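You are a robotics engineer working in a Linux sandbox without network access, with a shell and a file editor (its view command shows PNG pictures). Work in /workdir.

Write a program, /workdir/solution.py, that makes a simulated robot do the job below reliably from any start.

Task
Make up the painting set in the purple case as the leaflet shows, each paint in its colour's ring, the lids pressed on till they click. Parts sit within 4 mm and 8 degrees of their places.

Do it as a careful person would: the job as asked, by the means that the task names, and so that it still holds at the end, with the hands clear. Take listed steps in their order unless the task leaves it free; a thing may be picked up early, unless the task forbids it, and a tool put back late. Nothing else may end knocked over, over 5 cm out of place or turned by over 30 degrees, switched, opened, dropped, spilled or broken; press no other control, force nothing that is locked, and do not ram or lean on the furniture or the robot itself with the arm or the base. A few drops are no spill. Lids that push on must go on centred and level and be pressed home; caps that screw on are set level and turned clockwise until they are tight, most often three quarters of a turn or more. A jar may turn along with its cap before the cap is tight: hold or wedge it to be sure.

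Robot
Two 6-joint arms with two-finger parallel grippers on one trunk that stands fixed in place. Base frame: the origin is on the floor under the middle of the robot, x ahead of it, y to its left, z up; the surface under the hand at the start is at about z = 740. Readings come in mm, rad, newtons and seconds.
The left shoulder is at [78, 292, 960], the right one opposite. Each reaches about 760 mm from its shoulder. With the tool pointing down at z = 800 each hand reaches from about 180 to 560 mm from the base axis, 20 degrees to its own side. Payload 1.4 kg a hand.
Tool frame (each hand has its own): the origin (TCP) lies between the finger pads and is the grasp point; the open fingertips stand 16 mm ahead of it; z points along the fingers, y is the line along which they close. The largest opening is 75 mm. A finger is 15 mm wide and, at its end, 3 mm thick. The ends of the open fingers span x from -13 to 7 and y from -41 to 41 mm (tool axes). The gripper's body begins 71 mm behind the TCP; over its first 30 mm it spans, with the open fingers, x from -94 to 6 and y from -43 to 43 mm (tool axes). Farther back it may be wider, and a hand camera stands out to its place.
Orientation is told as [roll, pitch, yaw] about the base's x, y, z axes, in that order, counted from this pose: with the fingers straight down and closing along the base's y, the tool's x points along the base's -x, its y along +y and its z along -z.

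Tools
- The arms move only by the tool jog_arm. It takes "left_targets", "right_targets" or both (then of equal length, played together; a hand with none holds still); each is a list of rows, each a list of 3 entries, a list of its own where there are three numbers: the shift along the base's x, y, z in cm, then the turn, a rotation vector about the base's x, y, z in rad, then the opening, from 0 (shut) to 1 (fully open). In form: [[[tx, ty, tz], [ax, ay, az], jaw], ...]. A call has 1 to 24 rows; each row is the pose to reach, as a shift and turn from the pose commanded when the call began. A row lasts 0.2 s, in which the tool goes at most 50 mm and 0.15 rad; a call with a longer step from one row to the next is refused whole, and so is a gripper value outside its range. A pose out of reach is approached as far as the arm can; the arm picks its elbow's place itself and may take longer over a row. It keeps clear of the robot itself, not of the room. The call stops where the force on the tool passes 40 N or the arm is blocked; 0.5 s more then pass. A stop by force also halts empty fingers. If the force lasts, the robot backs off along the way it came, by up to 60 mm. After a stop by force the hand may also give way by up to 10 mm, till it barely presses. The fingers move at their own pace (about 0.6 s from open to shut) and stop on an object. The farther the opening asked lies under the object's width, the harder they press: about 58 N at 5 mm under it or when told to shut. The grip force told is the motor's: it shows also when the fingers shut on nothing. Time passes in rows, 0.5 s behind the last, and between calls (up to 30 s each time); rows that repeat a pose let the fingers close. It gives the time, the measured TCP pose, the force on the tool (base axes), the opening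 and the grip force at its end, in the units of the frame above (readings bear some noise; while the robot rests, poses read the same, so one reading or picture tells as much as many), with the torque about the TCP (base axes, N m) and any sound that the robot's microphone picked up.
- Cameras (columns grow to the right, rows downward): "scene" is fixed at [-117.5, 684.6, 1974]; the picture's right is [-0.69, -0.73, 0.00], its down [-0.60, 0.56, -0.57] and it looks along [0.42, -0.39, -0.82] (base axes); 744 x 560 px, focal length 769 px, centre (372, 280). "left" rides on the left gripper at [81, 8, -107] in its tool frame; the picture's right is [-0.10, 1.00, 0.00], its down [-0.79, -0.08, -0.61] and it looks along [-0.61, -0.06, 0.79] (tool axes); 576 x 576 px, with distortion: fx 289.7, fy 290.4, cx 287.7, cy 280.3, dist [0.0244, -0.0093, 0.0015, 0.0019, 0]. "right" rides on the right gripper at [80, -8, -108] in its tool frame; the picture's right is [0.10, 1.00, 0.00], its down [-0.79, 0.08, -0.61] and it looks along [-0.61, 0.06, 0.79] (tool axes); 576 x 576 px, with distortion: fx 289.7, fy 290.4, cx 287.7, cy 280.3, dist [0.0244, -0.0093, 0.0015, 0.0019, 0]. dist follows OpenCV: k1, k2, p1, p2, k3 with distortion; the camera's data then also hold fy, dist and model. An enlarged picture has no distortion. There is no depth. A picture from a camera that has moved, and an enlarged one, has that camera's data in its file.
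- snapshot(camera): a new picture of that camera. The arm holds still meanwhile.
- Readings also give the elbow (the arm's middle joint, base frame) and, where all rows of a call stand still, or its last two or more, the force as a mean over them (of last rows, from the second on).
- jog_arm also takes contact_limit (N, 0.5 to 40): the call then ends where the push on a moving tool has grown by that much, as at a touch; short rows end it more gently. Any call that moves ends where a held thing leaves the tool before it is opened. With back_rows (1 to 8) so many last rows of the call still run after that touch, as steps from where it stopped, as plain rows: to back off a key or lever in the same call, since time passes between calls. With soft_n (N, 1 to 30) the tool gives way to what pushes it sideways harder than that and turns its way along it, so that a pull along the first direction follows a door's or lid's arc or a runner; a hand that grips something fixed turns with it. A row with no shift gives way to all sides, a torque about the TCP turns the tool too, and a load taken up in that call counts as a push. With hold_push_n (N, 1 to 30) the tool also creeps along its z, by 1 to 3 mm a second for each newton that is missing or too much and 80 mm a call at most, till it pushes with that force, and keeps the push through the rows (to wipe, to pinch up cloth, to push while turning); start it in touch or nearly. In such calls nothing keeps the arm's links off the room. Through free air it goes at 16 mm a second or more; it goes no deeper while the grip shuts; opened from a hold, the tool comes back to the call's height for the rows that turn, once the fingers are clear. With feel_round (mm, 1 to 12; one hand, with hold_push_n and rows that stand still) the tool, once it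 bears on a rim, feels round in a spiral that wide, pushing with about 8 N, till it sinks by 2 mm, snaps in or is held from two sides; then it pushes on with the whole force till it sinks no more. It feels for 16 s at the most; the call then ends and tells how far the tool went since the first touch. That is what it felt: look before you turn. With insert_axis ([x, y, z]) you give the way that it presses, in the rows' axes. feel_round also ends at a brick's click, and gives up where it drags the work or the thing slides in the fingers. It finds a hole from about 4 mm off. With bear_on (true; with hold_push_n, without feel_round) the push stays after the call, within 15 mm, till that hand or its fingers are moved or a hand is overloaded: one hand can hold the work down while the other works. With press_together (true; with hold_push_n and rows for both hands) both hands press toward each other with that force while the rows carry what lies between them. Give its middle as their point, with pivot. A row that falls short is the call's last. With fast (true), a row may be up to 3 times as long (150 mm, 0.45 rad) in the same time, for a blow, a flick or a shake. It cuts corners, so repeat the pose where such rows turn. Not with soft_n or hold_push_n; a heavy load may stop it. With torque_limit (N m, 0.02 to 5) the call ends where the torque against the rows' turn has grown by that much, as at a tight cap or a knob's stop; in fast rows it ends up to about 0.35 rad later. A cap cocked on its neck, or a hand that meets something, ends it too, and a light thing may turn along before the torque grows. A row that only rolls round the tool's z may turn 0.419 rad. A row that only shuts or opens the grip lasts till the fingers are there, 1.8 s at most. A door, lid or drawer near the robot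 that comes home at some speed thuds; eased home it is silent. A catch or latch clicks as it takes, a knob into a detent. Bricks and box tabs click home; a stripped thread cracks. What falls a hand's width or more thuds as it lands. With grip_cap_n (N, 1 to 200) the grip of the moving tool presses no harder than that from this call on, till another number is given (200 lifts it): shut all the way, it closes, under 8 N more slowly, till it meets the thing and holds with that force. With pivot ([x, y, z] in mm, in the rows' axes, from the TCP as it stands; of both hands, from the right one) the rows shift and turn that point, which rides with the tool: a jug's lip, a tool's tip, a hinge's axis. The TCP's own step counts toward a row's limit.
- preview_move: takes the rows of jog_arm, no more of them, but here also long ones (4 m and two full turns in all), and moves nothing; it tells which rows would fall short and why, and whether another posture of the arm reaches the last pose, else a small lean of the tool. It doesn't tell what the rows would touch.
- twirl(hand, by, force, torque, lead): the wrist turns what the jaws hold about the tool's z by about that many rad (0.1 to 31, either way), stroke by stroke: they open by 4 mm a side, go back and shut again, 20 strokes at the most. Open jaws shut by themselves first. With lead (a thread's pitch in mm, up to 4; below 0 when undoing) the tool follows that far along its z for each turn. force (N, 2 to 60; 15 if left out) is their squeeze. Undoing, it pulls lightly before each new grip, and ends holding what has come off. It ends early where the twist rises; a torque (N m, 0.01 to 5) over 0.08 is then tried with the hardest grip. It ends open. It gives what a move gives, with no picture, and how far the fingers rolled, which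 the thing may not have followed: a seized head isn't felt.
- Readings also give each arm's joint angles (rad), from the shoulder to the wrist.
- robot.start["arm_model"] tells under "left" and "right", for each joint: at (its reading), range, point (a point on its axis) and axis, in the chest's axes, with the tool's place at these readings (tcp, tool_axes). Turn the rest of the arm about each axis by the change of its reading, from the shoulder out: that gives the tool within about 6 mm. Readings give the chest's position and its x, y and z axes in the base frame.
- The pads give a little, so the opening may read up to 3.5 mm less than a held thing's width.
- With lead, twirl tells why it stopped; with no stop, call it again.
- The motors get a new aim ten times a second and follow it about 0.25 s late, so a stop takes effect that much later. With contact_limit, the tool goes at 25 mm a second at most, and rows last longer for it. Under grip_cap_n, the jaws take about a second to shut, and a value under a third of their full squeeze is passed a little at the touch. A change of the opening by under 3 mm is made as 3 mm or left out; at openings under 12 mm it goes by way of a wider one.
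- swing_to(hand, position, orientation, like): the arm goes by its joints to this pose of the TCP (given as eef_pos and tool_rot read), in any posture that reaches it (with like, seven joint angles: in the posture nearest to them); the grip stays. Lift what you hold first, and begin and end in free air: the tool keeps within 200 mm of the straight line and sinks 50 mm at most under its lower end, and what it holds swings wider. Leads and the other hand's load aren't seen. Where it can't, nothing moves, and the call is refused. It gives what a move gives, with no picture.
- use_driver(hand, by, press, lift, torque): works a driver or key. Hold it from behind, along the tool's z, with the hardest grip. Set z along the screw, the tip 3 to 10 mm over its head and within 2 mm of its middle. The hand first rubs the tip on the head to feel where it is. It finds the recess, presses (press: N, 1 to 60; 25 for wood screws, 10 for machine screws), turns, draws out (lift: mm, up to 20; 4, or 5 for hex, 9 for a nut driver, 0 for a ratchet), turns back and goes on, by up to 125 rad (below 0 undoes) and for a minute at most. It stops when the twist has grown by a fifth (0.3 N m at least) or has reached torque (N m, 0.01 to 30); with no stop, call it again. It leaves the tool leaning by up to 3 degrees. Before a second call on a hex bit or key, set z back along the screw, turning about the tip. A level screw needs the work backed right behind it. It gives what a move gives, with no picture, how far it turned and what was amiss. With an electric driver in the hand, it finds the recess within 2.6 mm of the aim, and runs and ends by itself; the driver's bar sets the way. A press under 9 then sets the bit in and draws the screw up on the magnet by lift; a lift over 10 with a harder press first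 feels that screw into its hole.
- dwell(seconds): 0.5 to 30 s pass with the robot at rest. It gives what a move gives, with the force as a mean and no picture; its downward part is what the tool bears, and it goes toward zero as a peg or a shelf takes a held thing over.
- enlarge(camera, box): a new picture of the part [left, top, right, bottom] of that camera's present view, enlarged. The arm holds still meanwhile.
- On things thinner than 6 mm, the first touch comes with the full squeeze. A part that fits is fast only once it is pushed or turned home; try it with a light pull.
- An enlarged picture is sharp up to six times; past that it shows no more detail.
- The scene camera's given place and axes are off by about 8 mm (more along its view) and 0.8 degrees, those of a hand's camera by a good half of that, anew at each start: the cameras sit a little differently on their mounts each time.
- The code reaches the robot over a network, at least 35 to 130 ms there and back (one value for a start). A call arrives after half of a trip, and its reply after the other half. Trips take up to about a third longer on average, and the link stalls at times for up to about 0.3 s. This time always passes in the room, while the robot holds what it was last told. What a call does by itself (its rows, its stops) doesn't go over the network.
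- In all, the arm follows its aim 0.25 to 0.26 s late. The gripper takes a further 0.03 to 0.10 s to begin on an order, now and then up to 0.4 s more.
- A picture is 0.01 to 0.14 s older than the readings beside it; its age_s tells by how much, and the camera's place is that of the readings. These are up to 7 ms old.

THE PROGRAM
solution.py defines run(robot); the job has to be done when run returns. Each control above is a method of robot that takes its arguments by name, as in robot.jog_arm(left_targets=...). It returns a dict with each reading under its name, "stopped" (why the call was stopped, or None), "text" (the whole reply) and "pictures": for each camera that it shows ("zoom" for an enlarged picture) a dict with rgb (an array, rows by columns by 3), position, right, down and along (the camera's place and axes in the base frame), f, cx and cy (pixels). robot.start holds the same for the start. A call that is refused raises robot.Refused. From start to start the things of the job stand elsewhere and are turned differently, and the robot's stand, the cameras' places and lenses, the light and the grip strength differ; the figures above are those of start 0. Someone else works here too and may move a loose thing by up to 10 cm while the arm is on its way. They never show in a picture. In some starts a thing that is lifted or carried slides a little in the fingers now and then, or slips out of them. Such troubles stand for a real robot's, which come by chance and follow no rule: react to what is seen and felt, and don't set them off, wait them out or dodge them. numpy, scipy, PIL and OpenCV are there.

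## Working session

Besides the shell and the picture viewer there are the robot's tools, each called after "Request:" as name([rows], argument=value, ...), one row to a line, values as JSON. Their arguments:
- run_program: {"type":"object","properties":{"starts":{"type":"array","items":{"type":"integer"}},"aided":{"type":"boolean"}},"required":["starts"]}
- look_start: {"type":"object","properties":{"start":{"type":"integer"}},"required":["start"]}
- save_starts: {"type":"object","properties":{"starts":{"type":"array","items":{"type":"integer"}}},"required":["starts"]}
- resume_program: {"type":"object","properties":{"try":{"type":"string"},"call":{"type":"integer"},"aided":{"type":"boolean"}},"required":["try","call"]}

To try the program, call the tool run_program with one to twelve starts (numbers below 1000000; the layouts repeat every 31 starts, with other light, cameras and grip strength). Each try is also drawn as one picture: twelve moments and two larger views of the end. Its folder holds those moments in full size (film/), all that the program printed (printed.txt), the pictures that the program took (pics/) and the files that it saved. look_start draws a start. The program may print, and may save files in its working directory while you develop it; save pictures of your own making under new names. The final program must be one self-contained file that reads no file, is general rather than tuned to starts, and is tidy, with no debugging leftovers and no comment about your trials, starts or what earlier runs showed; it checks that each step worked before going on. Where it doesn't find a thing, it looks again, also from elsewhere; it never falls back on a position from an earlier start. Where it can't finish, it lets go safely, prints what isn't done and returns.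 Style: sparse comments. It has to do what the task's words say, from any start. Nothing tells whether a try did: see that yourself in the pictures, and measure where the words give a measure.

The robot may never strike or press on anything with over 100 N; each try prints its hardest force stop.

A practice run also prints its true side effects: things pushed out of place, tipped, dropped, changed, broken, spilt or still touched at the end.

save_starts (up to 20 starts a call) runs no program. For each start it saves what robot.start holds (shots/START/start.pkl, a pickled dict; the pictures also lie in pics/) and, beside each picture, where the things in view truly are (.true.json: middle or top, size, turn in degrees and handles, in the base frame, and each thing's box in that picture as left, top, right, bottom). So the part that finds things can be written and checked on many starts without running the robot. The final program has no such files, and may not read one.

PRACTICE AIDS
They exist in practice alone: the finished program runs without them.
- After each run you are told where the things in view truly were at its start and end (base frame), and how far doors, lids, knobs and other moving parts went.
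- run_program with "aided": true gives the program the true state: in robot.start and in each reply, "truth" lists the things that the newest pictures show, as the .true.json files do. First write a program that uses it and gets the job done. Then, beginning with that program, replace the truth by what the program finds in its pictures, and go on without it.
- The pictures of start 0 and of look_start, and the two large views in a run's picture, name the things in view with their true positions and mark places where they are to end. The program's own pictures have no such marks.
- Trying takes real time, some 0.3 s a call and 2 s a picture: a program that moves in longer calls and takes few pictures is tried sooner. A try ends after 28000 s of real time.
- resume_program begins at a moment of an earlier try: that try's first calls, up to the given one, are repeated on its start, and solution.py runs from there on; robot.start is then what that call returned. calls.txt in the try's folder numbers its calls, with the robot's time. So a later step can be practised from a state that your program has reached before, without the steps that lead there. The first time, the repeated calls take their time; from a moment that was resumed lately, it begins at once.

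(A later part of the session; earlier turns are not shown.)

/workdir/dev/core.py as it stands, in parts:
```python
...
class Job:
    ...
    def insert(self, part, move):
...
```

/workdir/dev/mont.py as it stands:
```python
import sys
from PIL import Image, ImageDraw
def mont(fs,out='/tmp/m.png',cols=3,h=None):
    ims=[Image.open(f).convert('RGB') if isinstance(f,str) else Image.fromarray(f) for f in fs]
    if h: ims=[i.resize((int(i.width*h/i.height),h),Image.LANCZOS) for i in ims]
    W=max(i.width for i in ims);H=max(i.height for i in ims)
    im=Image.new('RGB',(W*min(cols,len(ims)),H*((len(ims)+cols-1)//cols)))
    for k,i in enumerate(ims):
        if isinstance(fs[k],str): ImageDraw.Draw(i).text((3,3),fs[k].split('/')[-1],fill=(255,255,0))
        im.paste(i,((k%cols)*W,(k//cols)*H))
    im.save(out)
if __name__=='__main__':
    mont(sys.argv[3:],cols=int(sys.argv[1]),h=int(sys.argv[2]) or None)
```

```bash
cd /workdir && cat dev/src_049/57_plan.py
```

```text
HEADINGS = np.arange(36) * 10 * DEG
TILTS = np.array([0, 10, 19, 27, 34, 40, 45, 49, 52, 55, 58, 60, -14, -24, -32]) * DEG
PAD = resample(np.array([[5.7, 16.3], [-6.5, 16.3], [-46, -27.5], [5.7, -27.5]]), 0.5)
# A grip is rated with the whole pad and with parts of it, as the hand may stand high or off its mark.
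SPANS = np.array([[-1, 1], [-1, 0.4], [-0.4, 1], [-1.2, 0], [0, 1.2]])
STOPOVER, STRETCHED = 9.0, 8.0
RELEASE, HOVER = 8.0, 45.0


def pad_span(tilt, height):
    """From the TCP: the pad's lowest level, and how far back and ahead it reaches within `height` above that."""
    Q = np.insert(PAD, 1, 0, axis=1) @ attitude(0, tilt).T
    low = Q[:, 2].min()
    x = Q[Q[:, 2] <= low + height, 0]
    return low, x.min(), x.max()


def pinch(P, N, back, ahead):
    """For pads from x = back to ahead closing along y: the middle, the width, how askew the contacts push,
    and how near to a pad's end they lie, from 0 to 1."""
    inside = (P[:, 0] > back) & (P[:, 0] < ahead)
    if inside.sum() < 8:
        return 0.0, 0.0, np.pi, 1.0
    P, N = P[inside], N[inside]
    touch = [s * P[:, 1] > (s * P[:, 1]).max() - 0.35 for s in (1, -1)]
    width, (a, b) = np.ptp(P[:, 1]), [P[t, 0] for t in touch]
    skew = np.arctan2(max(a.min() - b.max(), b.min() - a.max(), 0), width)
    slope = max(np.arcsin(max(N[t, 0].min(), -N[t, 0].max(), 0)) for t in touch)
    outer = max(abs(x.mean() * 2 - back - ahead) for x in (a, b)) / (ahead - back)
    return (P[:, 1].max() + P[:, 1].min()) / 2, width, max(skew, 0.7 * slope), outer


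class Grasps:
    """The ways to hold a part, as arrays; `pose` is the tool in the part's frame."""

    def __init__(self, model):
        rows = list(self.of_brush() if model.name == "brush" else self.of_upright(model))
        self.pose, self.heading, self.tilt, self.width, self.opening, self.cost = map(np.array, zip(*rows))
        if model.name == "brush":
            self.twins = pose((0, 0, 5)) @ pose(R=ry(np.arange(-6, 7) * 12 * DEG)) @ pose((0, 0, -5))
        else:
            n = model.symmetry or len(HEADINGS)
            self.twins = flat(0, 0, np.arange(n) * 2 * np.pi / n, 0)

    @staticmethod
    def of_brush():
        for i in (9, 27):
            for j, tilt in enumerate(TILTS[:8]):
                low, back, ahead = pad_span(tilt, 4)
                for lean in np.arange(-4, 5) * 12 * DEG:
                    G = pose((0, 0, 5), rz(HEADINGS[i]) @ rx(lean)) @ pose((-(back + ahead) / 2, 0, -3.5 - low),
                                                                          attitude(0, tilt))
                    yield G, i, j, 10.0, 24.0, (lean / 0.5) ** 2

    @staticmethod
    def of_upright(model):
        rim, foot = resample(model.rim, 0.5), 3.0 if model.name == "lid" else 12.0 if model.name in PAINTS else 7.0
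        for j, tilt in enumerate(TILTS):
            low, back, ahead = pad_span(tilt, min(model.height - 1.5 - foot, 9))
            _, far_back, far_ahead = pad_span(tilt, model.height + 2 - foot)
            half = min((ahead - back) / 2, 11)
            middle = back + half
            for i, heading in enumerate(HEADINGS):
                P, N = rim @ rz(heading)[:2, :2], outward(rim) @ rz(heading)[:2, :2]
                options = []
                for shift in np.arange(-9, 10, 1.5) if model.symmetry else (0,):
                    pinches = [pinch(P, N, *span) for span in shift + half * SPANS]
                    askew = np.array([p[2] for p in pinches]) / (DEG * np.array([18, 18, 18, 26, 26]))
                    y, width, _, outer = pinches[0]
                    options.append(((askew ** 2).sum() + 4 * outer ** 4 + (shift / 12) ** 2, shift, y, width))
                cost, shift, y, width = min(options)
                x = shift - middle
                swept = P[(P[:, 0] > x + far_back - 3) & (P[:, 0] < x + far_ahead + 3), 1]
                if cost < 5:
                    yield (pose(R=rz(heading)) @ pose((x, y, foot - low), attitude(0, tilt)), i, j, width,
                           min(2 * abs(swept - y).max() + 14, 75), max(cost, 3 * cost - 4) + 2 * (tilt < 0))


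class Move:
    """One pick and place: `grasp` is the tool in the part's frame; `goal` is a pose in the case or on the table."""

    def __init__(self, hand, grasps, i, goal, place, cost):
        self.hand, self.index, self.goal, self.place, self.cost = hand, i, goal, place, cost
        self.grasp, self.width, self.opening = grasps.pose[i], grasps.width[i], grasps.opening[i]


class Drag:
    """Shut fingertips, GAP mm over a part's top at `grasp` in its frame, bear on it and draw it along by `pull`."""
    GAP, STROKE, FORCE = 4.0, 13.0, 3.0
    opening = 0.0

    def __init__(self, hand, grasp, pull, cost):
        self.hand, self.grasp, self.pull, self.cost = hand, grasp, pull, cost


class Planner:
    def __init__(self, world):
        self.world, self.cal = world, world.cal
        self.grasps = functools.lru_cache(Grasps)

    def points(self, hand, T, opening, margin=0.0):
        P, side = hand_points(self.cal.mount(hand))
        spread = (np.asarray(opening)[..., None] * side / 2)[..., None] * T[..., None, :3, 1]
        return apply(T, P) + spread - margin * (norm(P) > 55)[:, None] * UP

    def maps(self, part):
        H = self.world.heights(part)
        return H, cv2.dilate(H, disc(1.5)), cv2.dilate(H, disc(4))

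    def hidden(self, hand, T, short=5.0):
        """Whether the platform hides from the hand's camera a spot so many mm short of the fingertips."""
        eye = (T @ self.cal.mount(hand))[..., :3, 3]
        return np.any([behind_platform(e, T[..., :3, 3] - [short, 0, 10] - e) for e in (eye, eye + 50 * UP)], 0)

    def lookout(self, hand, T):
        """The hover over a tool pose, moved forward where the platform is in the camera's way."""
        ahead = max(PLATFORM[1, 0] + 15 - (T @ self.cal.mount(hand))[0, 3], 0) * self.hidden(hand, T)
        return pose((ahead, 0, HOVER)) @ T

    def strain(self, hand, T, opening, maps, margin=2.0):
        """The cost of standing at tool poses: infinite out of reach or in collision.

        All but the fingertips keep `margin` mm over things."""
        shape, T = T.shape[:-2], T.reshape(-1, 4, 4)
        opening, cost = np.broadcast_to(opening, shape).ravel(), np.full(len(T), np.inf)
        q, spare = inverse(hand, inv(self.cal.base(hand)) @ T)
        i = np.flatnonzero((spare > 0.5) & (q > LOW - 0.15).all(1) & (q < HIGH + 0.15).all(1))
        q, spare[i] = self.cal.joints(hand, T[i])
        both = np.array([q, self.cal.joints(hand, raised(T[i], 50))[0]])
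        room = np.delete(np.minimum(both - LOW, HIGH - both), 2, axis=2).min((0, 2), initial=9)
        ok = (room > 0.03) & (spare[i] > 0.5) & (q[:, 2] < 2.6)
        crowded = crowding(hand, forward(hand, both), opening[i])
        ok &= (crowded[0] < 0) & (crowded[1] < 20)
        cramp = 6 * self.hidden(hand, T[i]) + 3 * self.hidden(hand, T[i], 25) + (crowded + 6).clip(0).sum(0) / 4
        i, room, cramp = i[ok], room[ok], cramp[ok]
        for k in range(0, len(i), 2000):
            some = i[k:k + 2000]
            P = self.points(hand, T[some], opening[some], margin)
            tight, wide = [self.world.clearance(H, P) for H in maps[1:]]
            cost[some] = np.where(tight < 0, np.inf, 2.0 * (wide < 0) + (2 - tight).clip(0))
        tilt = np.arccos((-T[i, 2, 2]).clip(-1, 1))
        cramp += 4 * (1 - room / 0.25).clip(0) ** 2 + 6 * (1 - spare[i] / 20).clip(0) ** 3
        cost[i] += (tilt / 0.75) ** 4 + cramp
        return cost.reshape(shape)

    def plan(self, part, places, busy=None, before=None):
        """The first move of the cheapest way into one of the places, by way of the table where need be."""
        if isinstance(before, Drag):
            return before
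        if upset(part.pose):
            return self.turn_up(part, before)
        model, case, maps, g = part.model, self.cal.case(), self.maps(part), self.grasps(part.model)
        goals = np.concatenate([home(model, place) @ g.twins for place in places])
        around = [H + min(part.pose[2, 3] - self.world.ground(model, part.pose), 0) for H in maps]
        take, leave, target = {}, {}, {}
        for hand in SIDE:
            T = part.pose @ g.pose
            take[hand] = self.strain(hand, T, g.opening, around) + g.cost + 1.0 * (hand != busy) + part.wariness(T)
            if before:
                take[hand] += 8 * ((np.arange(len(T)) != before.index) | (hand != before.hand))
            kinds = np.flatnonzero((g.heading == 0) | bool(model.symmetry))
            T = raised(case @ goals, short_of_home(model))[:, None] @ g.pose[kinds]
            cost = 2 * self.strain(hand, T, g.width[kinds] + (2 if model.name == "brush" else RELEASE), maps, 4)
            tilt = TILTS[g.tilt[kinds]]
            cost += len(part.tried) * (tilt / 0.5) ** 2
            cost += (tilt / DEG - 48).clip(0) * (2.5 if model.name in FIGURES else 1)
            leave[hand], target[hand] = np.full(len(g.pose), np.inf), np.zeros((len(g.pose), 2), int)
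            if model.symmetry:
                leave[hand][kinds], target[hand][kinds, 0] = cost.min(0), cost.argmin(0)
            else:
                for n, k in enumerate(kinds):
                    alike = g.tilt == g.tilt[k]
                    leave[hand][alike], target[hand][alike, 0] = cost[:, n].min(), cost[:, n].argmin()
                    target[hand][alike, 1] = g.heading[alike]
        moves = []
        for hand in SIDE:
            i = (take[hand] + leave[hand]).argmin()
            k, back = target[hand][i]
            moves.append(Move(hand, g, i, goals[k] @ flat(0, 0, -HEADINGS[back], 0), places[k // len(g.twins)],
                              take[hand][i] + leave[hand][i]))
        if min(m.cost for m in moves) > STOPOVER:
            moves += self.by_table(model, g, maps, take, leave)
        best, easiest = min(moves, key=lambda m: m.cost), min(cost.min() for cost in take.values())
        if model.name != "brush" and easiest > STRETCHED and (part.range > 620 or np.isinf(best.cost)):
            drag = min((self.drag(hand, part, around) for hand in SIDE), key=lambda m: m.cost + 2 * (m.hand != busy))
            best = drag if drag.cost < easiest + 3 else best
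        return best if np.isfinite(best.cost) else None

    def by_table(self, model, g, maps, take, leave):
        spots = self.world.bare_spots(maps[0], model.radius + 12)
        if not len(spots):
            return []
        turned = (np.arange(len(HEADINGS))[:, None] + g.heading) % len(HEADINGS)
        costs = {}
        for hand in SIDE:
            table = np.full((len(spots), len(HEADINGS), len(TILTS)), np.inf, np.float32)
            for j in set(g.tilt):
                alike = np.flatnonzero(g.tilt == j)
                i = alike[g.cost[alike].argmin()]
                T = flat(spots[:, :1], spots[:, 1:], HEADINGS - HEADINGS[g.heading[i]]) @ g.pose[i]
                table[:, :, j] = self.strain(hand, T, g.opening[alike].max(), maps)
            costs[hand] = table[:, turned, g.tilt]
        to_go = dict(leave)
        for _ in range(3):
            onward = np.min([(costs[h] + to_go[h] + g.cost).min(2) for h in SIDE], 0) + STOPOVER
            via = {h: (costs[h] + onward[..., None]).reshape(-1, len(g.pose)) for h in SIDE}
            to_go = {h: np.minimum(leave[h], via[h].min(0)) for h in SIDE}
        moves = []
        for hand in SIDE:
            total = take[hand] + via[hand].min(0)
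            i = total.argmin()
            spot, k = divmod(via[hand][:, i].argmin(), len(HEADINGS))
            moves.append(Move(hand, g, i, flat(*spots[spot], HEADINGS[k]), None, total[i]))
        return moves

    def turn_up(self, part, before):
        """The move that turns an upset part furthest toward its foot; one that is upside down ends on its edge.

        The part is gripped like a lid that lies at its middle or lower, on two walls that stand upright."""
        model, g = part.model, copy.copy(self.grasps(MODELS["lid"]))
        middle, body = middle_of(model, part.pose), apply(part.pose, body_points(model))
        depths = np.minimum([12, 7, 2, -2], middle[2] - body[:, 2].min())
        around = [H + min(body[:, 2].min() - self.world.grounds(model, middle[:2])[0], 0) for H in self.maps(part)]
        T = (pose(middle - depths[:, None, None] * UP) @ g.pose).reshape(-1, 4, 4)
        across = (body - middle) @ T[:, :3, 1].T
        T[:, :3, 3] += T[:, :3, 1] * (across.max(0) + across.min(0))[:, None] / 2
        g.pose, g.width = inv(part.pose) @ T, np.ptp(across, axis=0)
        g.opening = np.minimum(g.width + 18, 75)
        left = slant(attitude(0, TILTS[:, None]) @ inv(g.pose)[:, :3, :3]).min(0)
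        cost = (left - 15).clip(0) / 2 + (T[:, :3, 1] @ part.pose[:3, 2] / 0.2) ** 2 + (g.width - 50).clip(0) / 3
        cost += np.repeat([0, 1, 3, 8], len(T) // 4) + part.wariness(T)
        moves = []
        for hand in SIDE:
            total = cost + self.strain(hand, T, g.opening, around)
            if before:
                total += 4 * ((np.arange(len(T)) != before.index) | (hand != before.hand))
            moves.append(Move(hand, g, total.argmin(), None, None, total.min()))
        best = min(moves, key=lambda m: m.cost)
        best.goal = self.refuge(best.hand, part, inv(best.grasp))
        return best if np.isfinite(best.cost) else None

    def refuge(self, hand, part, held):
        """The easiest pose on the table in which to let the held part go, as near upright as may be."""
        maps, width = self.maps(part), np.ptp(apply(held, body_points(part.model))[:, 1])
        spots = self.world.bare_spots(maps[0], part.model.radius + 20)
        spots = spots[norm(spots - root(hand)[:2]) < 680]
        turns = resting(part.model, attitude(HEADINGS[:, None], TILTS).reshape(-1, 3, 3) @ held[:3, :3])
        goals = np.r_[part.pose[None], (flat(spots[:, :1], spots[:, 1:]) @ turns).reshape(-1, 4, 4)]
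        gaps = np.array([[0], [3], [7]])
        cost = self.strain(hand, raised(goals, gaps) @ inv(held), width + 2 * RELEASE, maps) + gaps / 2
        way, reach = [norm(goals[:, :2, 3] - xy) for xy in (part.xy, root(hand)[:2])]
        gap, i = divmod(np.argmin(cost + slant(goals) / 2 + way / 100 + (reach - 430).clip(0) / 40), len(goals))
        return raised(goals[i], gaps[gap, 0])

    def drag(self, hand, part, maps):
        """The best way to draw a part toward an arm, if possible by its far edge. The hand lies on its side."""
        model, inward = part.model, unit((root(hand) - part.pose[:3, 3]) * [1, 1, 0])
        azimuth, slants = np.arctan2(-inward[1], -inward[0]), np.arange(45, 73, 3) * DEG
        R = np.concatenate([attitude(azimuth + s * np.pi / 2, 0, -s * slants) for s in (1, -1)])
        tips = R[:, :, 2] * 16.3 - R[:, :, 1] * np.sign(R[:, 2:, 1]) * 2.7
        rim, best = lifted(model.rim, 0) @ part.pose[:3, :3].T, Drag(hand, None, None, np.inf)
        angles = np.array([0, 25, -25, 50, -50]) * DEG
        for angle, (beyond, doubt) in itertools.product(angles, ((5, 0), (2, 2), (-6, 7))):
            pull = rz(angle) @ inward
            path = pose(np.linspace(0, 3 * Drag.STROKE, 5)[:, None] * pull)
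            front = part.pose[:3, 3] + 1.15 * rim[rim @ pull > 0] + 1.5 * UP
            if self.world.clearance(maps[0], apply(path, front)).min() < 0:
                continue
            edge = (rim[abs(rim @ np.cross(UP, pull)) < 5] @ -pull).max()
            T = pose(part.pose[:3, 3] + UP * model.height - (edge + beyond) * pull - tips, R)
            cost = self.strain(hand, path[:, None] @ T, 0.0, maps, 4).max(0)
            cost += doubt + (angle / 0.5) ** 2 + part.wariness(T)
            if cost.min() < best.cost:
                best = Drag(hand, inv(part.pose) @ raised(T[cost.argmin()], Drag.GAP), pull, cost.min())
        return best


def short_of_home(model):
    """How far above its end a part is let go, so that the fingers stay off the case."""
    return 3.0 if model.name in FIGURES or model.name == "brush" else 0.0
```

```bash
cd /workdir && sed -n 2290,2428p solution.py; cat dev/src_049/55_world.py
```

```text
    def pick(self, part, move):
        """Grips the part, and does so again higher up where the fingers would meet the foam too soon."""
        rig, hand = self.rig, self.hand
        for left in (2, 1, 0):
            rig.grip(hand, GRIP)
            if not -5 < (rig.opening(hand) - move.width) / (3 if upset(part.pose) else 1) < 4:
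                raise Setback("the fingers missed it")
            self.held = inv(rig.tool(hand)) @ part.pose
            self.held[1, 3] = inv(move.grasp)[1, 3]
            if not self.planner.hidden(hand, rig.tool(hand)):
                self.sight_hold(part, 5.5)
            lack = self.lack_of_room(part) if move.place and left else 0
            if lack <= 0:
                return
            part.pose = level(rig.tool(hand) @ self.held, part.pose[2, 3])
            self.held, move.grasp = None, raised(move.grasp, min(0.7 * lack + 1.2, 4))
            self.rise(30, move.opening)
            self.descend(part, move, 30)

    def lack_of_room(self, part):
        """By how many mm the fingers sit too low on the held part to take it far enough into its hole."""
        if part.model.name in COUNTS:
            return 0.0
        return mouth(part.model) - short_of_home(part.model) - finger_room(self.held, self.rig.opening(self.hand))

    def sight_hold(self, part, play=np.inf):
        """Takes note of how the part sits in the fingers; gives the picture, or None where it does not show."""
        view = self.close_up(part.model, self.rig.tool(self.hand) @ self.held)
        held = self.sight.in_hand(view, part, self.held, play)
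        if held is None:
            return None
        self.held = held
        return view

    def drag(self, part, move):
        """Draws the part along in short strokes, for as long as it is seen to follow."""
        rig, hand = self.rig, self.hand
        T, first = raised(part.pose @ move.grasp, -move.GAP), part.pose
        for stroke in range(3):
            way = move.STROKE * (stroke + np.array([[0, 0, 0, 0, 0.15, 0.5, 0.85, 1, 1]]).T)
            bear = move.FORCE * (0.4 * (way > 0) * move.pull - UP)
            bear[:2] *= 1 if stroke else np.array([[0], [0.5]])
            q = rig.joints(hand, pose(rig.miss[:3] + way * move.pull) @ T)
            rig.play(hand, rig.led(q + rig.push(hand, q, (0, 0, 16), bear)))
            part.pose = led = pose((rig.tool(hand) - T)[:3, 3] * [1, 1, 0]) @ first
            seen = self.sight.in_jaws(self.close_up(part.model, part.pose, 2), part)
            if seen is not None:
                part.pose = level(seen, first[2, 3])
            if seen is None or norm(between(led, seen)[:2]) > 7:
                break
        self.rise(40)
        if between(first, part.pose)[:3] @ move.pull < 5:
            raise Setback("it does not follow the fingertips")

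    # Placing

    def carry(self, part, T):
        self.rig.arrive(self.hand, *self.stations(T @ inv(self.held), part), step=35)

    def check_hold(self, move):
        if abs(self.rig.opening(self.hand) - move.width) > 8:
            raise Setback("it has left the fingers")

    def release(self):
        self.held = None
        self.rise(40, self.rig.opening(self.hand) + RELEASE)

    def set_down(self, part, goal):
        rig, hand = self.rig, self.hand
        self.carry(part, raised(goal, 20))
        if self.sight_hold(part) is None and rig.opening(hand) < 5:
            raise Setback("it does not show in the fingers")
        rig.play(hand, rig.descent(hand, raised(goal, -3) @ inv(self.held), 23))
        T = pose(np.r_[(rig.tool(hand) @ self.held)[:2, 3], goal[2, 3]], goal[:3, :3])
        part.pose = T if slant(T) > 65 else level(T, self.world.ground(part.model, T))
        rig.play(hand, [rig.sent(hand)] * 2, rig.opening(hand) + RELEASE)
        self.release()

    def low_side(self, part, move, tip, attempt):
        """The level direction, square to the grip, in which the part's leading edge is to lie, and its tip."""
        top, maps = raised(self.cal.case() @ move.goal, mouth(part.model)), self.planner.maps(part)
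        ahead = unit(np.cross((top @ inv(self.held))[:3, 1], UP))
        sides = np.array([ahead, -ahead])
        # Pushes are to undo the case's drift; a brush leads with its handle, as the bristles would climb the wall.
        bias = sides @ (self.cal.case() - self.first_case)[:3, 3] / 10
        bias[(sides @ top[:3, 1] > 0) & (part.model.name == "brush")] = np.inf
        for tip in (tip, tip / 2, 0):
            T = np.array([raised(tipped(top, u, 0, tip), 2) for u in sides]) @ inv(self.held)
            costs = self.planner.strain(self.hand, T, move.width, maps, -1) + bias
            if np.isfinite(costs).any():
                return sides[costs.argsort()[attempt // 2 % 2 if costs.max() < 20 else 0]], tip
        raise Setback("its place is out of reach with this hold")

    def poise(self, part, move, offset):
        """Holds the part over its place, at `offset` of the mouth; gives the mouth's pose as it shows from there."""
        rig, hand, model = self.rig, self.hand, part.model
        top, from_above = raised(move.goal, mouth(model)), False
        for left in (2, 1, 0):
            self.carry(part, offset(self.cal.case() @ top))
            view = self.sight_hold(part)
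            if view is None:
                raise Setback("it does not show in the fingers")
            now = rig.tool(hand) @ self.held
            self.cal.loosen_case(0 if from_above else 1)
            case = self.sight.case(rig.look(hand), self.sight.bodies(part) + [(model, now)])
            if case is None and left and not from_above:
                from_above = True
                self.sight_from_above(part)
                continue
            case = self.cal.case() if case is None else case
            off = between(now, offset(case @ top))
            if norm(off[:3]) < 7 and norm(off[3:]) < 6 * DEG:
                break
        end = self.sight.under_lid(view, case @ move.goal, now) if model.name == "lid" else case @ move.goal
        return raised(end, mouth(model))

    def sight_from_above(self, part):
        """Rises and finds the case anew, where it does not show from low over it."""
        rig, hand = self.rig, self.hand
        rig.arrive(hand, raised(rig.tool(hand), 60))
        self.cal.loosen_case(3)
        bodies = self.sight.bodies(part) + [(part.model, rig.tool(hand) @ self.held)]
        if self.sight.case(rig.look(hand), bodies) is None:
            if not any(self.spot_case(rig.look(name)) for name in ("scene", hand)):
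                raise Setback("the case is not where it was")

    def edge_in(self, part, move, attempt, aside):
        """One stroke: dips the leading edge, slides it to the wall and levels the part as it sinks.

        Aims `aside` mm along the grip. Gives where the part has got to from the mouth of its place."""
        rig, hand, model = self.rig, self.hand, part.model
        tip, short, across, down = EDGING.get(model.name, EDGING["other"])
        u, tip = self.low_side(part, move, tip, attempt)
        top = self.poise(part, move, lambda T: raised(tipped(T, u, -short, tip), POISE))
        grip = rig.tool(hand)[:3, 1]
        goal = pose(aside * grip + BEYOND[attempt] * np.cross(grip, UP)) @ top
        # A nearly straight arm cannot level the part all the way.
        least = np.clip((10 - self.cal.joints(hand, goal @ inv(self.held))[1]) / 3.5, 0, 3)


COUNTS = {"lid": len(PAINTS), "brush": len(SLOTS)}
LID_ON, BRUSH_REST = FLOOR + 20.5, 12.0


def home(model, place):
    """Where a part ends, in the case's frame."""
    return flat(*{**FIGURES, **PAINTS, **SLOTS}[place], 0, LID_ON if model.name == "lid" else FLOOR)


class Part:
    """`pose` is None while it is not known where the part lies; `near` is where it was last."""

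    def __init__(self, model):
        self.model, self.pose, self.place, self.near = model, None, None, None
        self.setbacks, self.tried = 0, []

    def lose(self):
        if self.pose is not None:
            self.near, self.pose, self.place = self.xy, None, None

    @property
    def xy(self):
        return self.pose[:2, 3]

    @property
    def range(self):
        return min(norm(self.xy - root(hand)[:2]) for hand in SIDE)

    def wariness(self, T):
        """A cost for tool poses that are turned like those which have failed on this part."""
        return sum(3 * np.exp(10 * ((T[:, :3, :3] * R).sum((1, 2)) - 3)) for R in self.tried)


def level(T, z=None):
    return flat(*T[:2, 3], yaw_of(T), T[2, 3] if z is None else z)


def upset(T):
    """Whether a part at T leans too far to be taken in the usual way."""
    return slant(T) > 27


def settled(T):
    return T if upset(T) else level(T)


def rectangle(x0, x1, y0, y1):
    return np.array([[x0, y0, 0], [x1, y0, 0], [x1, y1, 0], [x0, y1, 0]], float)


def disc(radius):
    n = int(radius)
    return (norm(vec(*np.mgrid[-n:n + 1, -n:n + 1])) <= radius).astype(np.uint8)


class World:
    """The table as seen so far: its bare places, the leaflet, the brushes' rest and the parts."""
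    LOW, HIGH, CELL = np.array([0.0, -800.0]), np.array([1100.0, 900.0]), 2.0

    def __init__(self, cal):
        self.cal, self.rests, self.leaflet = cal, {}, None
        self.kit = [Part(model) for name, model in MODELS.items() for _ in range(COUNTS.get(name, 1))]
        self.grid = vec(*np.meshgrid(*[np.arange(a, b, self.CELL) for a, b in zip(self.LOW, self.HIGH)]))
        self.seen, self.green, self.pale, self.dark = np.zeros((4,) + self.grid.shape[:2], bool)
        self.mat = np.zeros(self.grid.shape[:2], np.float32)

    @property
    def parts(self):
        return [p for p in self.kit if p.pose is not None]

    def cell(self, P):
        return (P[..., :2] - self.LOW) / self.CELL

    def on_case(self, P, margin=0.0):
        case = self.cal.case()
        return (abs((P[..., :2] - case[:2, 3]) @ case[:2, :2]) < [160 + margin, 104 + margin]).all(-1)

    def behind_leaflet(self, P):
        if self.leaflet is None:
            return np.full(P.shape[:-1], -1.0)
        Q = (P[..., :2] - self.leaflet[:2, 3]) @ self.leaflet[:2, :2]
        return np.where(abs(Q[..., 1]) < 215, Q[..., 0], -1.0)

    def chart(self, view, cam):
        logs, shown, P = view.plan_view(cam, TABLE, self.LOW, self.HIGH, self.CELL)
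        shown &= norm(P[..., :2] - cam[:2, 3]) < 2.2 * (cam[2, 3] - TABLE)
        light, plain = logs.mean(-1) - view.light, abs(greenness(logs) - 0.02) < 0.065
        self.seen |= shown
        self.green |= shown & table_green(logs)
        self.pale |= shown & plain & (light > -0.7)
        self.dark |= shown & plain & (light < -0.8)
        dark = cv2.morphologyEx((self.dark & ~self.green).astype(np.float32), cv2.MORPH_OPEN, disc(5))
        self.mat = 3 * cv2.morphologyEx(dark, cv2.MORPH_CLOSE, disc(20))

    def unseen(self, xy):
        """How many cells round a spot have not shown in any picture."""
        return (~self.seen & (norm(self.grid - xy) < 150)).sum()

    def find_leaflet(self):
        """Its foot is the long border between the table and paper behind the case."""
        side = (self.pale & ~self.green).astype(np.float32)[::2, ::2] - self.green[::2, ::2]
        P = self.grid[::2, ::2]
        d = P - self.cal.case()[:2, 3]
        allowed = (d[..., 0] > 120) & (d[..., 0] < 420) & (abs(d[..., 1]) < 160)
        best = 0.45
        for yaw in np.arange(-14, 15, 2) * DEG:
            Q = vec(*np.meshgrid(np.arange(-80, 81, 4), np.arange(-240, 241, 4))) @ rz(yaw)[:2, :2]
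            paper = (Q[..., 0] > 0) & (abs(Q[..., 1]) < 210)
            template = ((2 * paper - 1) * (abs(Q) < [18, 230]).all(-1)).astype(np.float32)
            score = cv2.filter2D(side, -1, template / abs(template).sum()) * allowed
            if score.max() > best:
                best, self.leaflet = score.max(), flat(*P.reshape(-1, 2)[score.argmax()], yaw)

    def grounds(self, model, xy):
        """The heights at which the foot of a part may lie here, the likeliest first."""
        if self.on_case(xy):
            under = [(p.model, self.pose_of(p)) for p in self.parts if p.place]
            return [TABLE + FOAM] + [T[2, 3] + m.height for m, T in under if norm(T[:2, 3] - xy) < 22]
        z = TABLE + float(sample(self.mat, self.cell(xy)[None, None])[0, 0])
        return [TABLE + BRUSH_REST, z] if model.name == "brush" else [z]

    def ground(self, model, T):
        return min(self.grounds(model, T[:2, 3]), key=lambda z: abs(z - T[2, 3]))

    def heights(self, without=None):
        """How high things stand over the table, cell by cell."""
        H = np.maximum(self.mat, (1.8 * self.behind_leaflet(self.grid)).clip(0, 320).astype(np.float32))

        def draw(T, P, height):
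            cv2.fillPoly(H, [np.round(self.cell(apply(T, P)) * 8).astype(np.int32)], float(height), shift=3)

        for T in self.rests.values():
            draw(T, rectangle(-22, 22, -45, 51), 5)
            draw(T, rectangle(-22, 22, -40, -26), 14)
            draw(T, rectangle(-22, 22, 28, 42), 14)
        case = self.cal.case()
        draw(case, rectangle(-160, 160, -104, 104), RIM)
        draw(case, rectangle(-153, 153, -97, 97), FOAM)
        for slot in SLOTS:
            draw(case, lifted(CASE.holes[slot], 0), FLOOR)
        for part in sorted(self.parts, key=lambda p: self.pose_of(p)[2, 3] + p.model.height):
            if part is not without:
                T = self.pose_of(part)
                draw(T, lifted(part.model.rim, 0), T[2, 3] - TABLE + part.model.height + 1)
        return H

    def pose_of(self, part):
        return self.cal.case() @ home(part.model, part.place) if part.place else part.pose

    def clearance(self, H, P):
        """The least height of each set of points over the map H."""
        i = self.cell(P).round().astype(int)
        under = H[i[..., 1].clip(0, H.shape[0] - 1), i[..., 0].clip(0, H.shape[1] - 1)]
        return (P[..., 2] - TABLE - under).min(-1)

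    def bare_spots(self, H, radius):
        bare = cv2.morphologyEx(self.green.astype(np.uint8), cv2.MORPH_CLOSE, disc(16)) & (H == 0)
        room = cv2.distanceTransform(bare.astype(np.uint8), cv2.DIST_L2, 5)[::5, ::5] * self.CELL
        P = self.grid[::5, ::5]
        room[(P[..., 0] > 660) | (abs(P[..., 1]) > 600)] = 0
        spots = []
        while room.max() > radius:
            spots.append(P.reshape(-1, 2)[np.minimum(room, radius + 35).argmax()])
            room[norm(P - spots[-1]) < 45] = 0
        return np.reshape(spots, (-1, 2))

    def loose(self, name=None):
        return [p for p in self.parts if not p.place and name in (None, p.model.name)]

    def lost(self, name=None):
        return [p for p in self.kit if p.pose is None and name in (None, p.model.name)]

    def places(self, name):
        """The places that are ready for such a part."""
        taken = [p.place for p in self.kit if p.model.name == name]
        pots = [p.place for p in self.kit if p.place and p.model.name in PAINTS]
        return [p for p in {"brush": SLOTS, "lid": pots}.get(name, [name]) if p not in taken]

    def put(self, part, T):
        """Takes note of where a part lies, and of the rest under a brush."""
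        part.pose = settled(T)
        if part.model.name == "brush" and not self.on_case(part.xy, 20) and T[2, 3] > TABLE + BRUSH_REST - 4:
            self.rests[part] = part.pose

    def absorb(self, fit):
        """Takes a sighting as the known part nearest to it, or as one that was missing."""
        T, name = fit.pose, fit.model.name
        here = [p for p in self.loose() if norm(p.xy - T[:2, 3]) < (30 if p.model is fit.model else 20)]
        same = [p for p in here if p.model is fit.model] + self.lost(name)
        if name not in COUNTS and fit.share > 0.7:
            same += self.loose(name)
        if same:
            for part in here:
                part.lose()
            self.put(same[0], T)
```

```bash
cd /workdir && python3 - <<'E'
import sys,glob; sys.path.insert(0,'dev')
from mont import mont
def pics(d):
    calls=[l.split() for l in open(d+'/calls.txt')]
    en=[c for c in calls if c[3]=='enlarge']
    fs=sorted(glob.glob(d+'/pics/*zoom.png'),key=lambda f:int(f.split('/')[-1].split('_')[0]))
    return list(zip(en,fs))
for s,o in ((408,'a'),(411,'b')):
    p=[(c,f) for c,f in pics(f'runs/050_start{s}') if 90<float(c[1])<400][:84]
    print(s,len(p),p[0][0],p[-1][0])
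    mont([f for c,f in p],out=f'/tmp/{o}.png',cols=12,h=150)
E
```

```text
408 69 ['43', '95.9', 's', 'enlarge'] ['187', '399.9', 's', 'enlarge']
411 67 ['43', '96.5', 's', 'enlarge'] ['186', '398.9', 's', 'enlarge']
```

View /tmp/a.png

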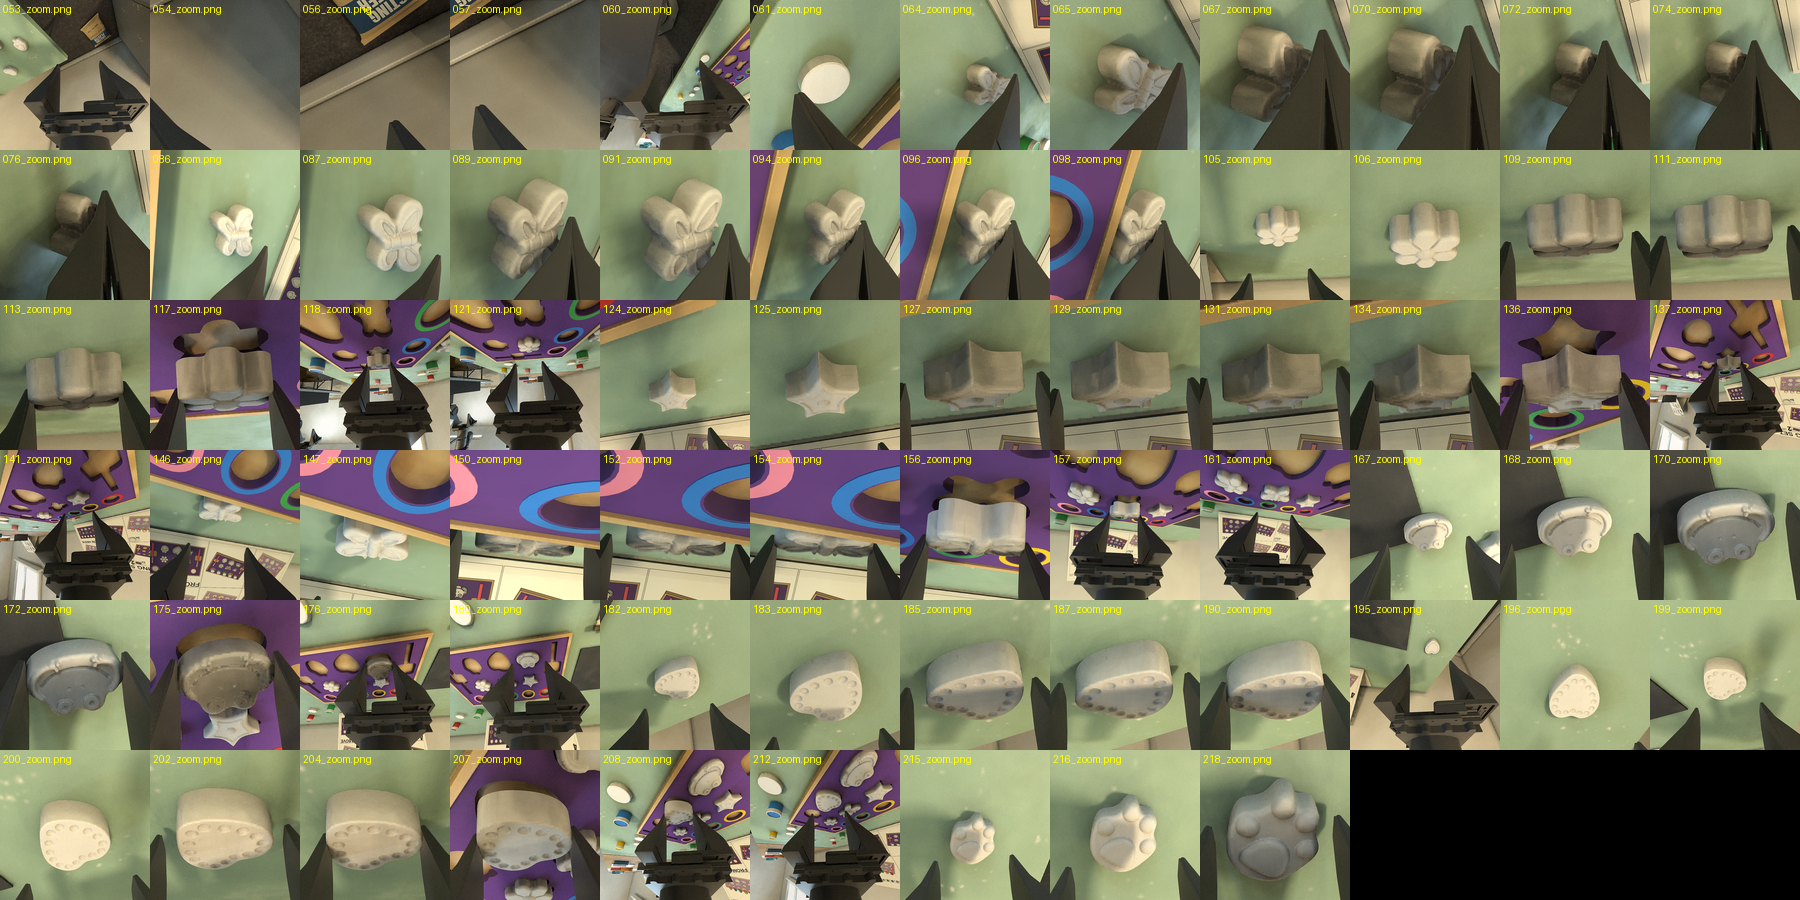

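View /tmp/b.png

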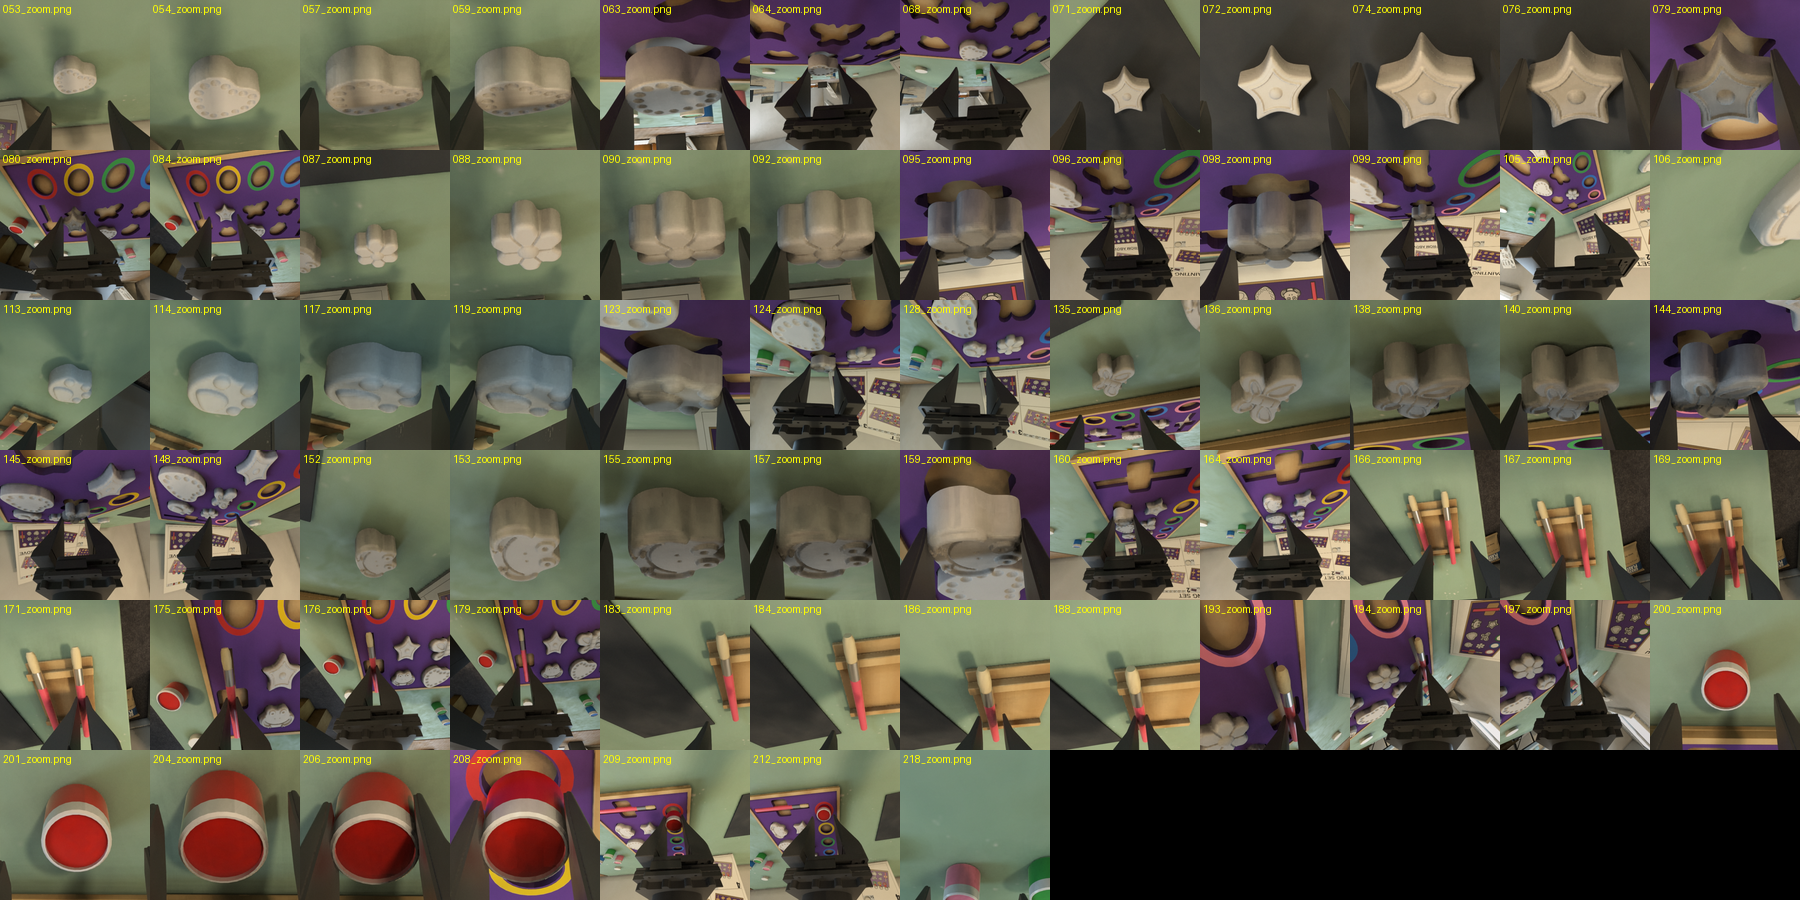

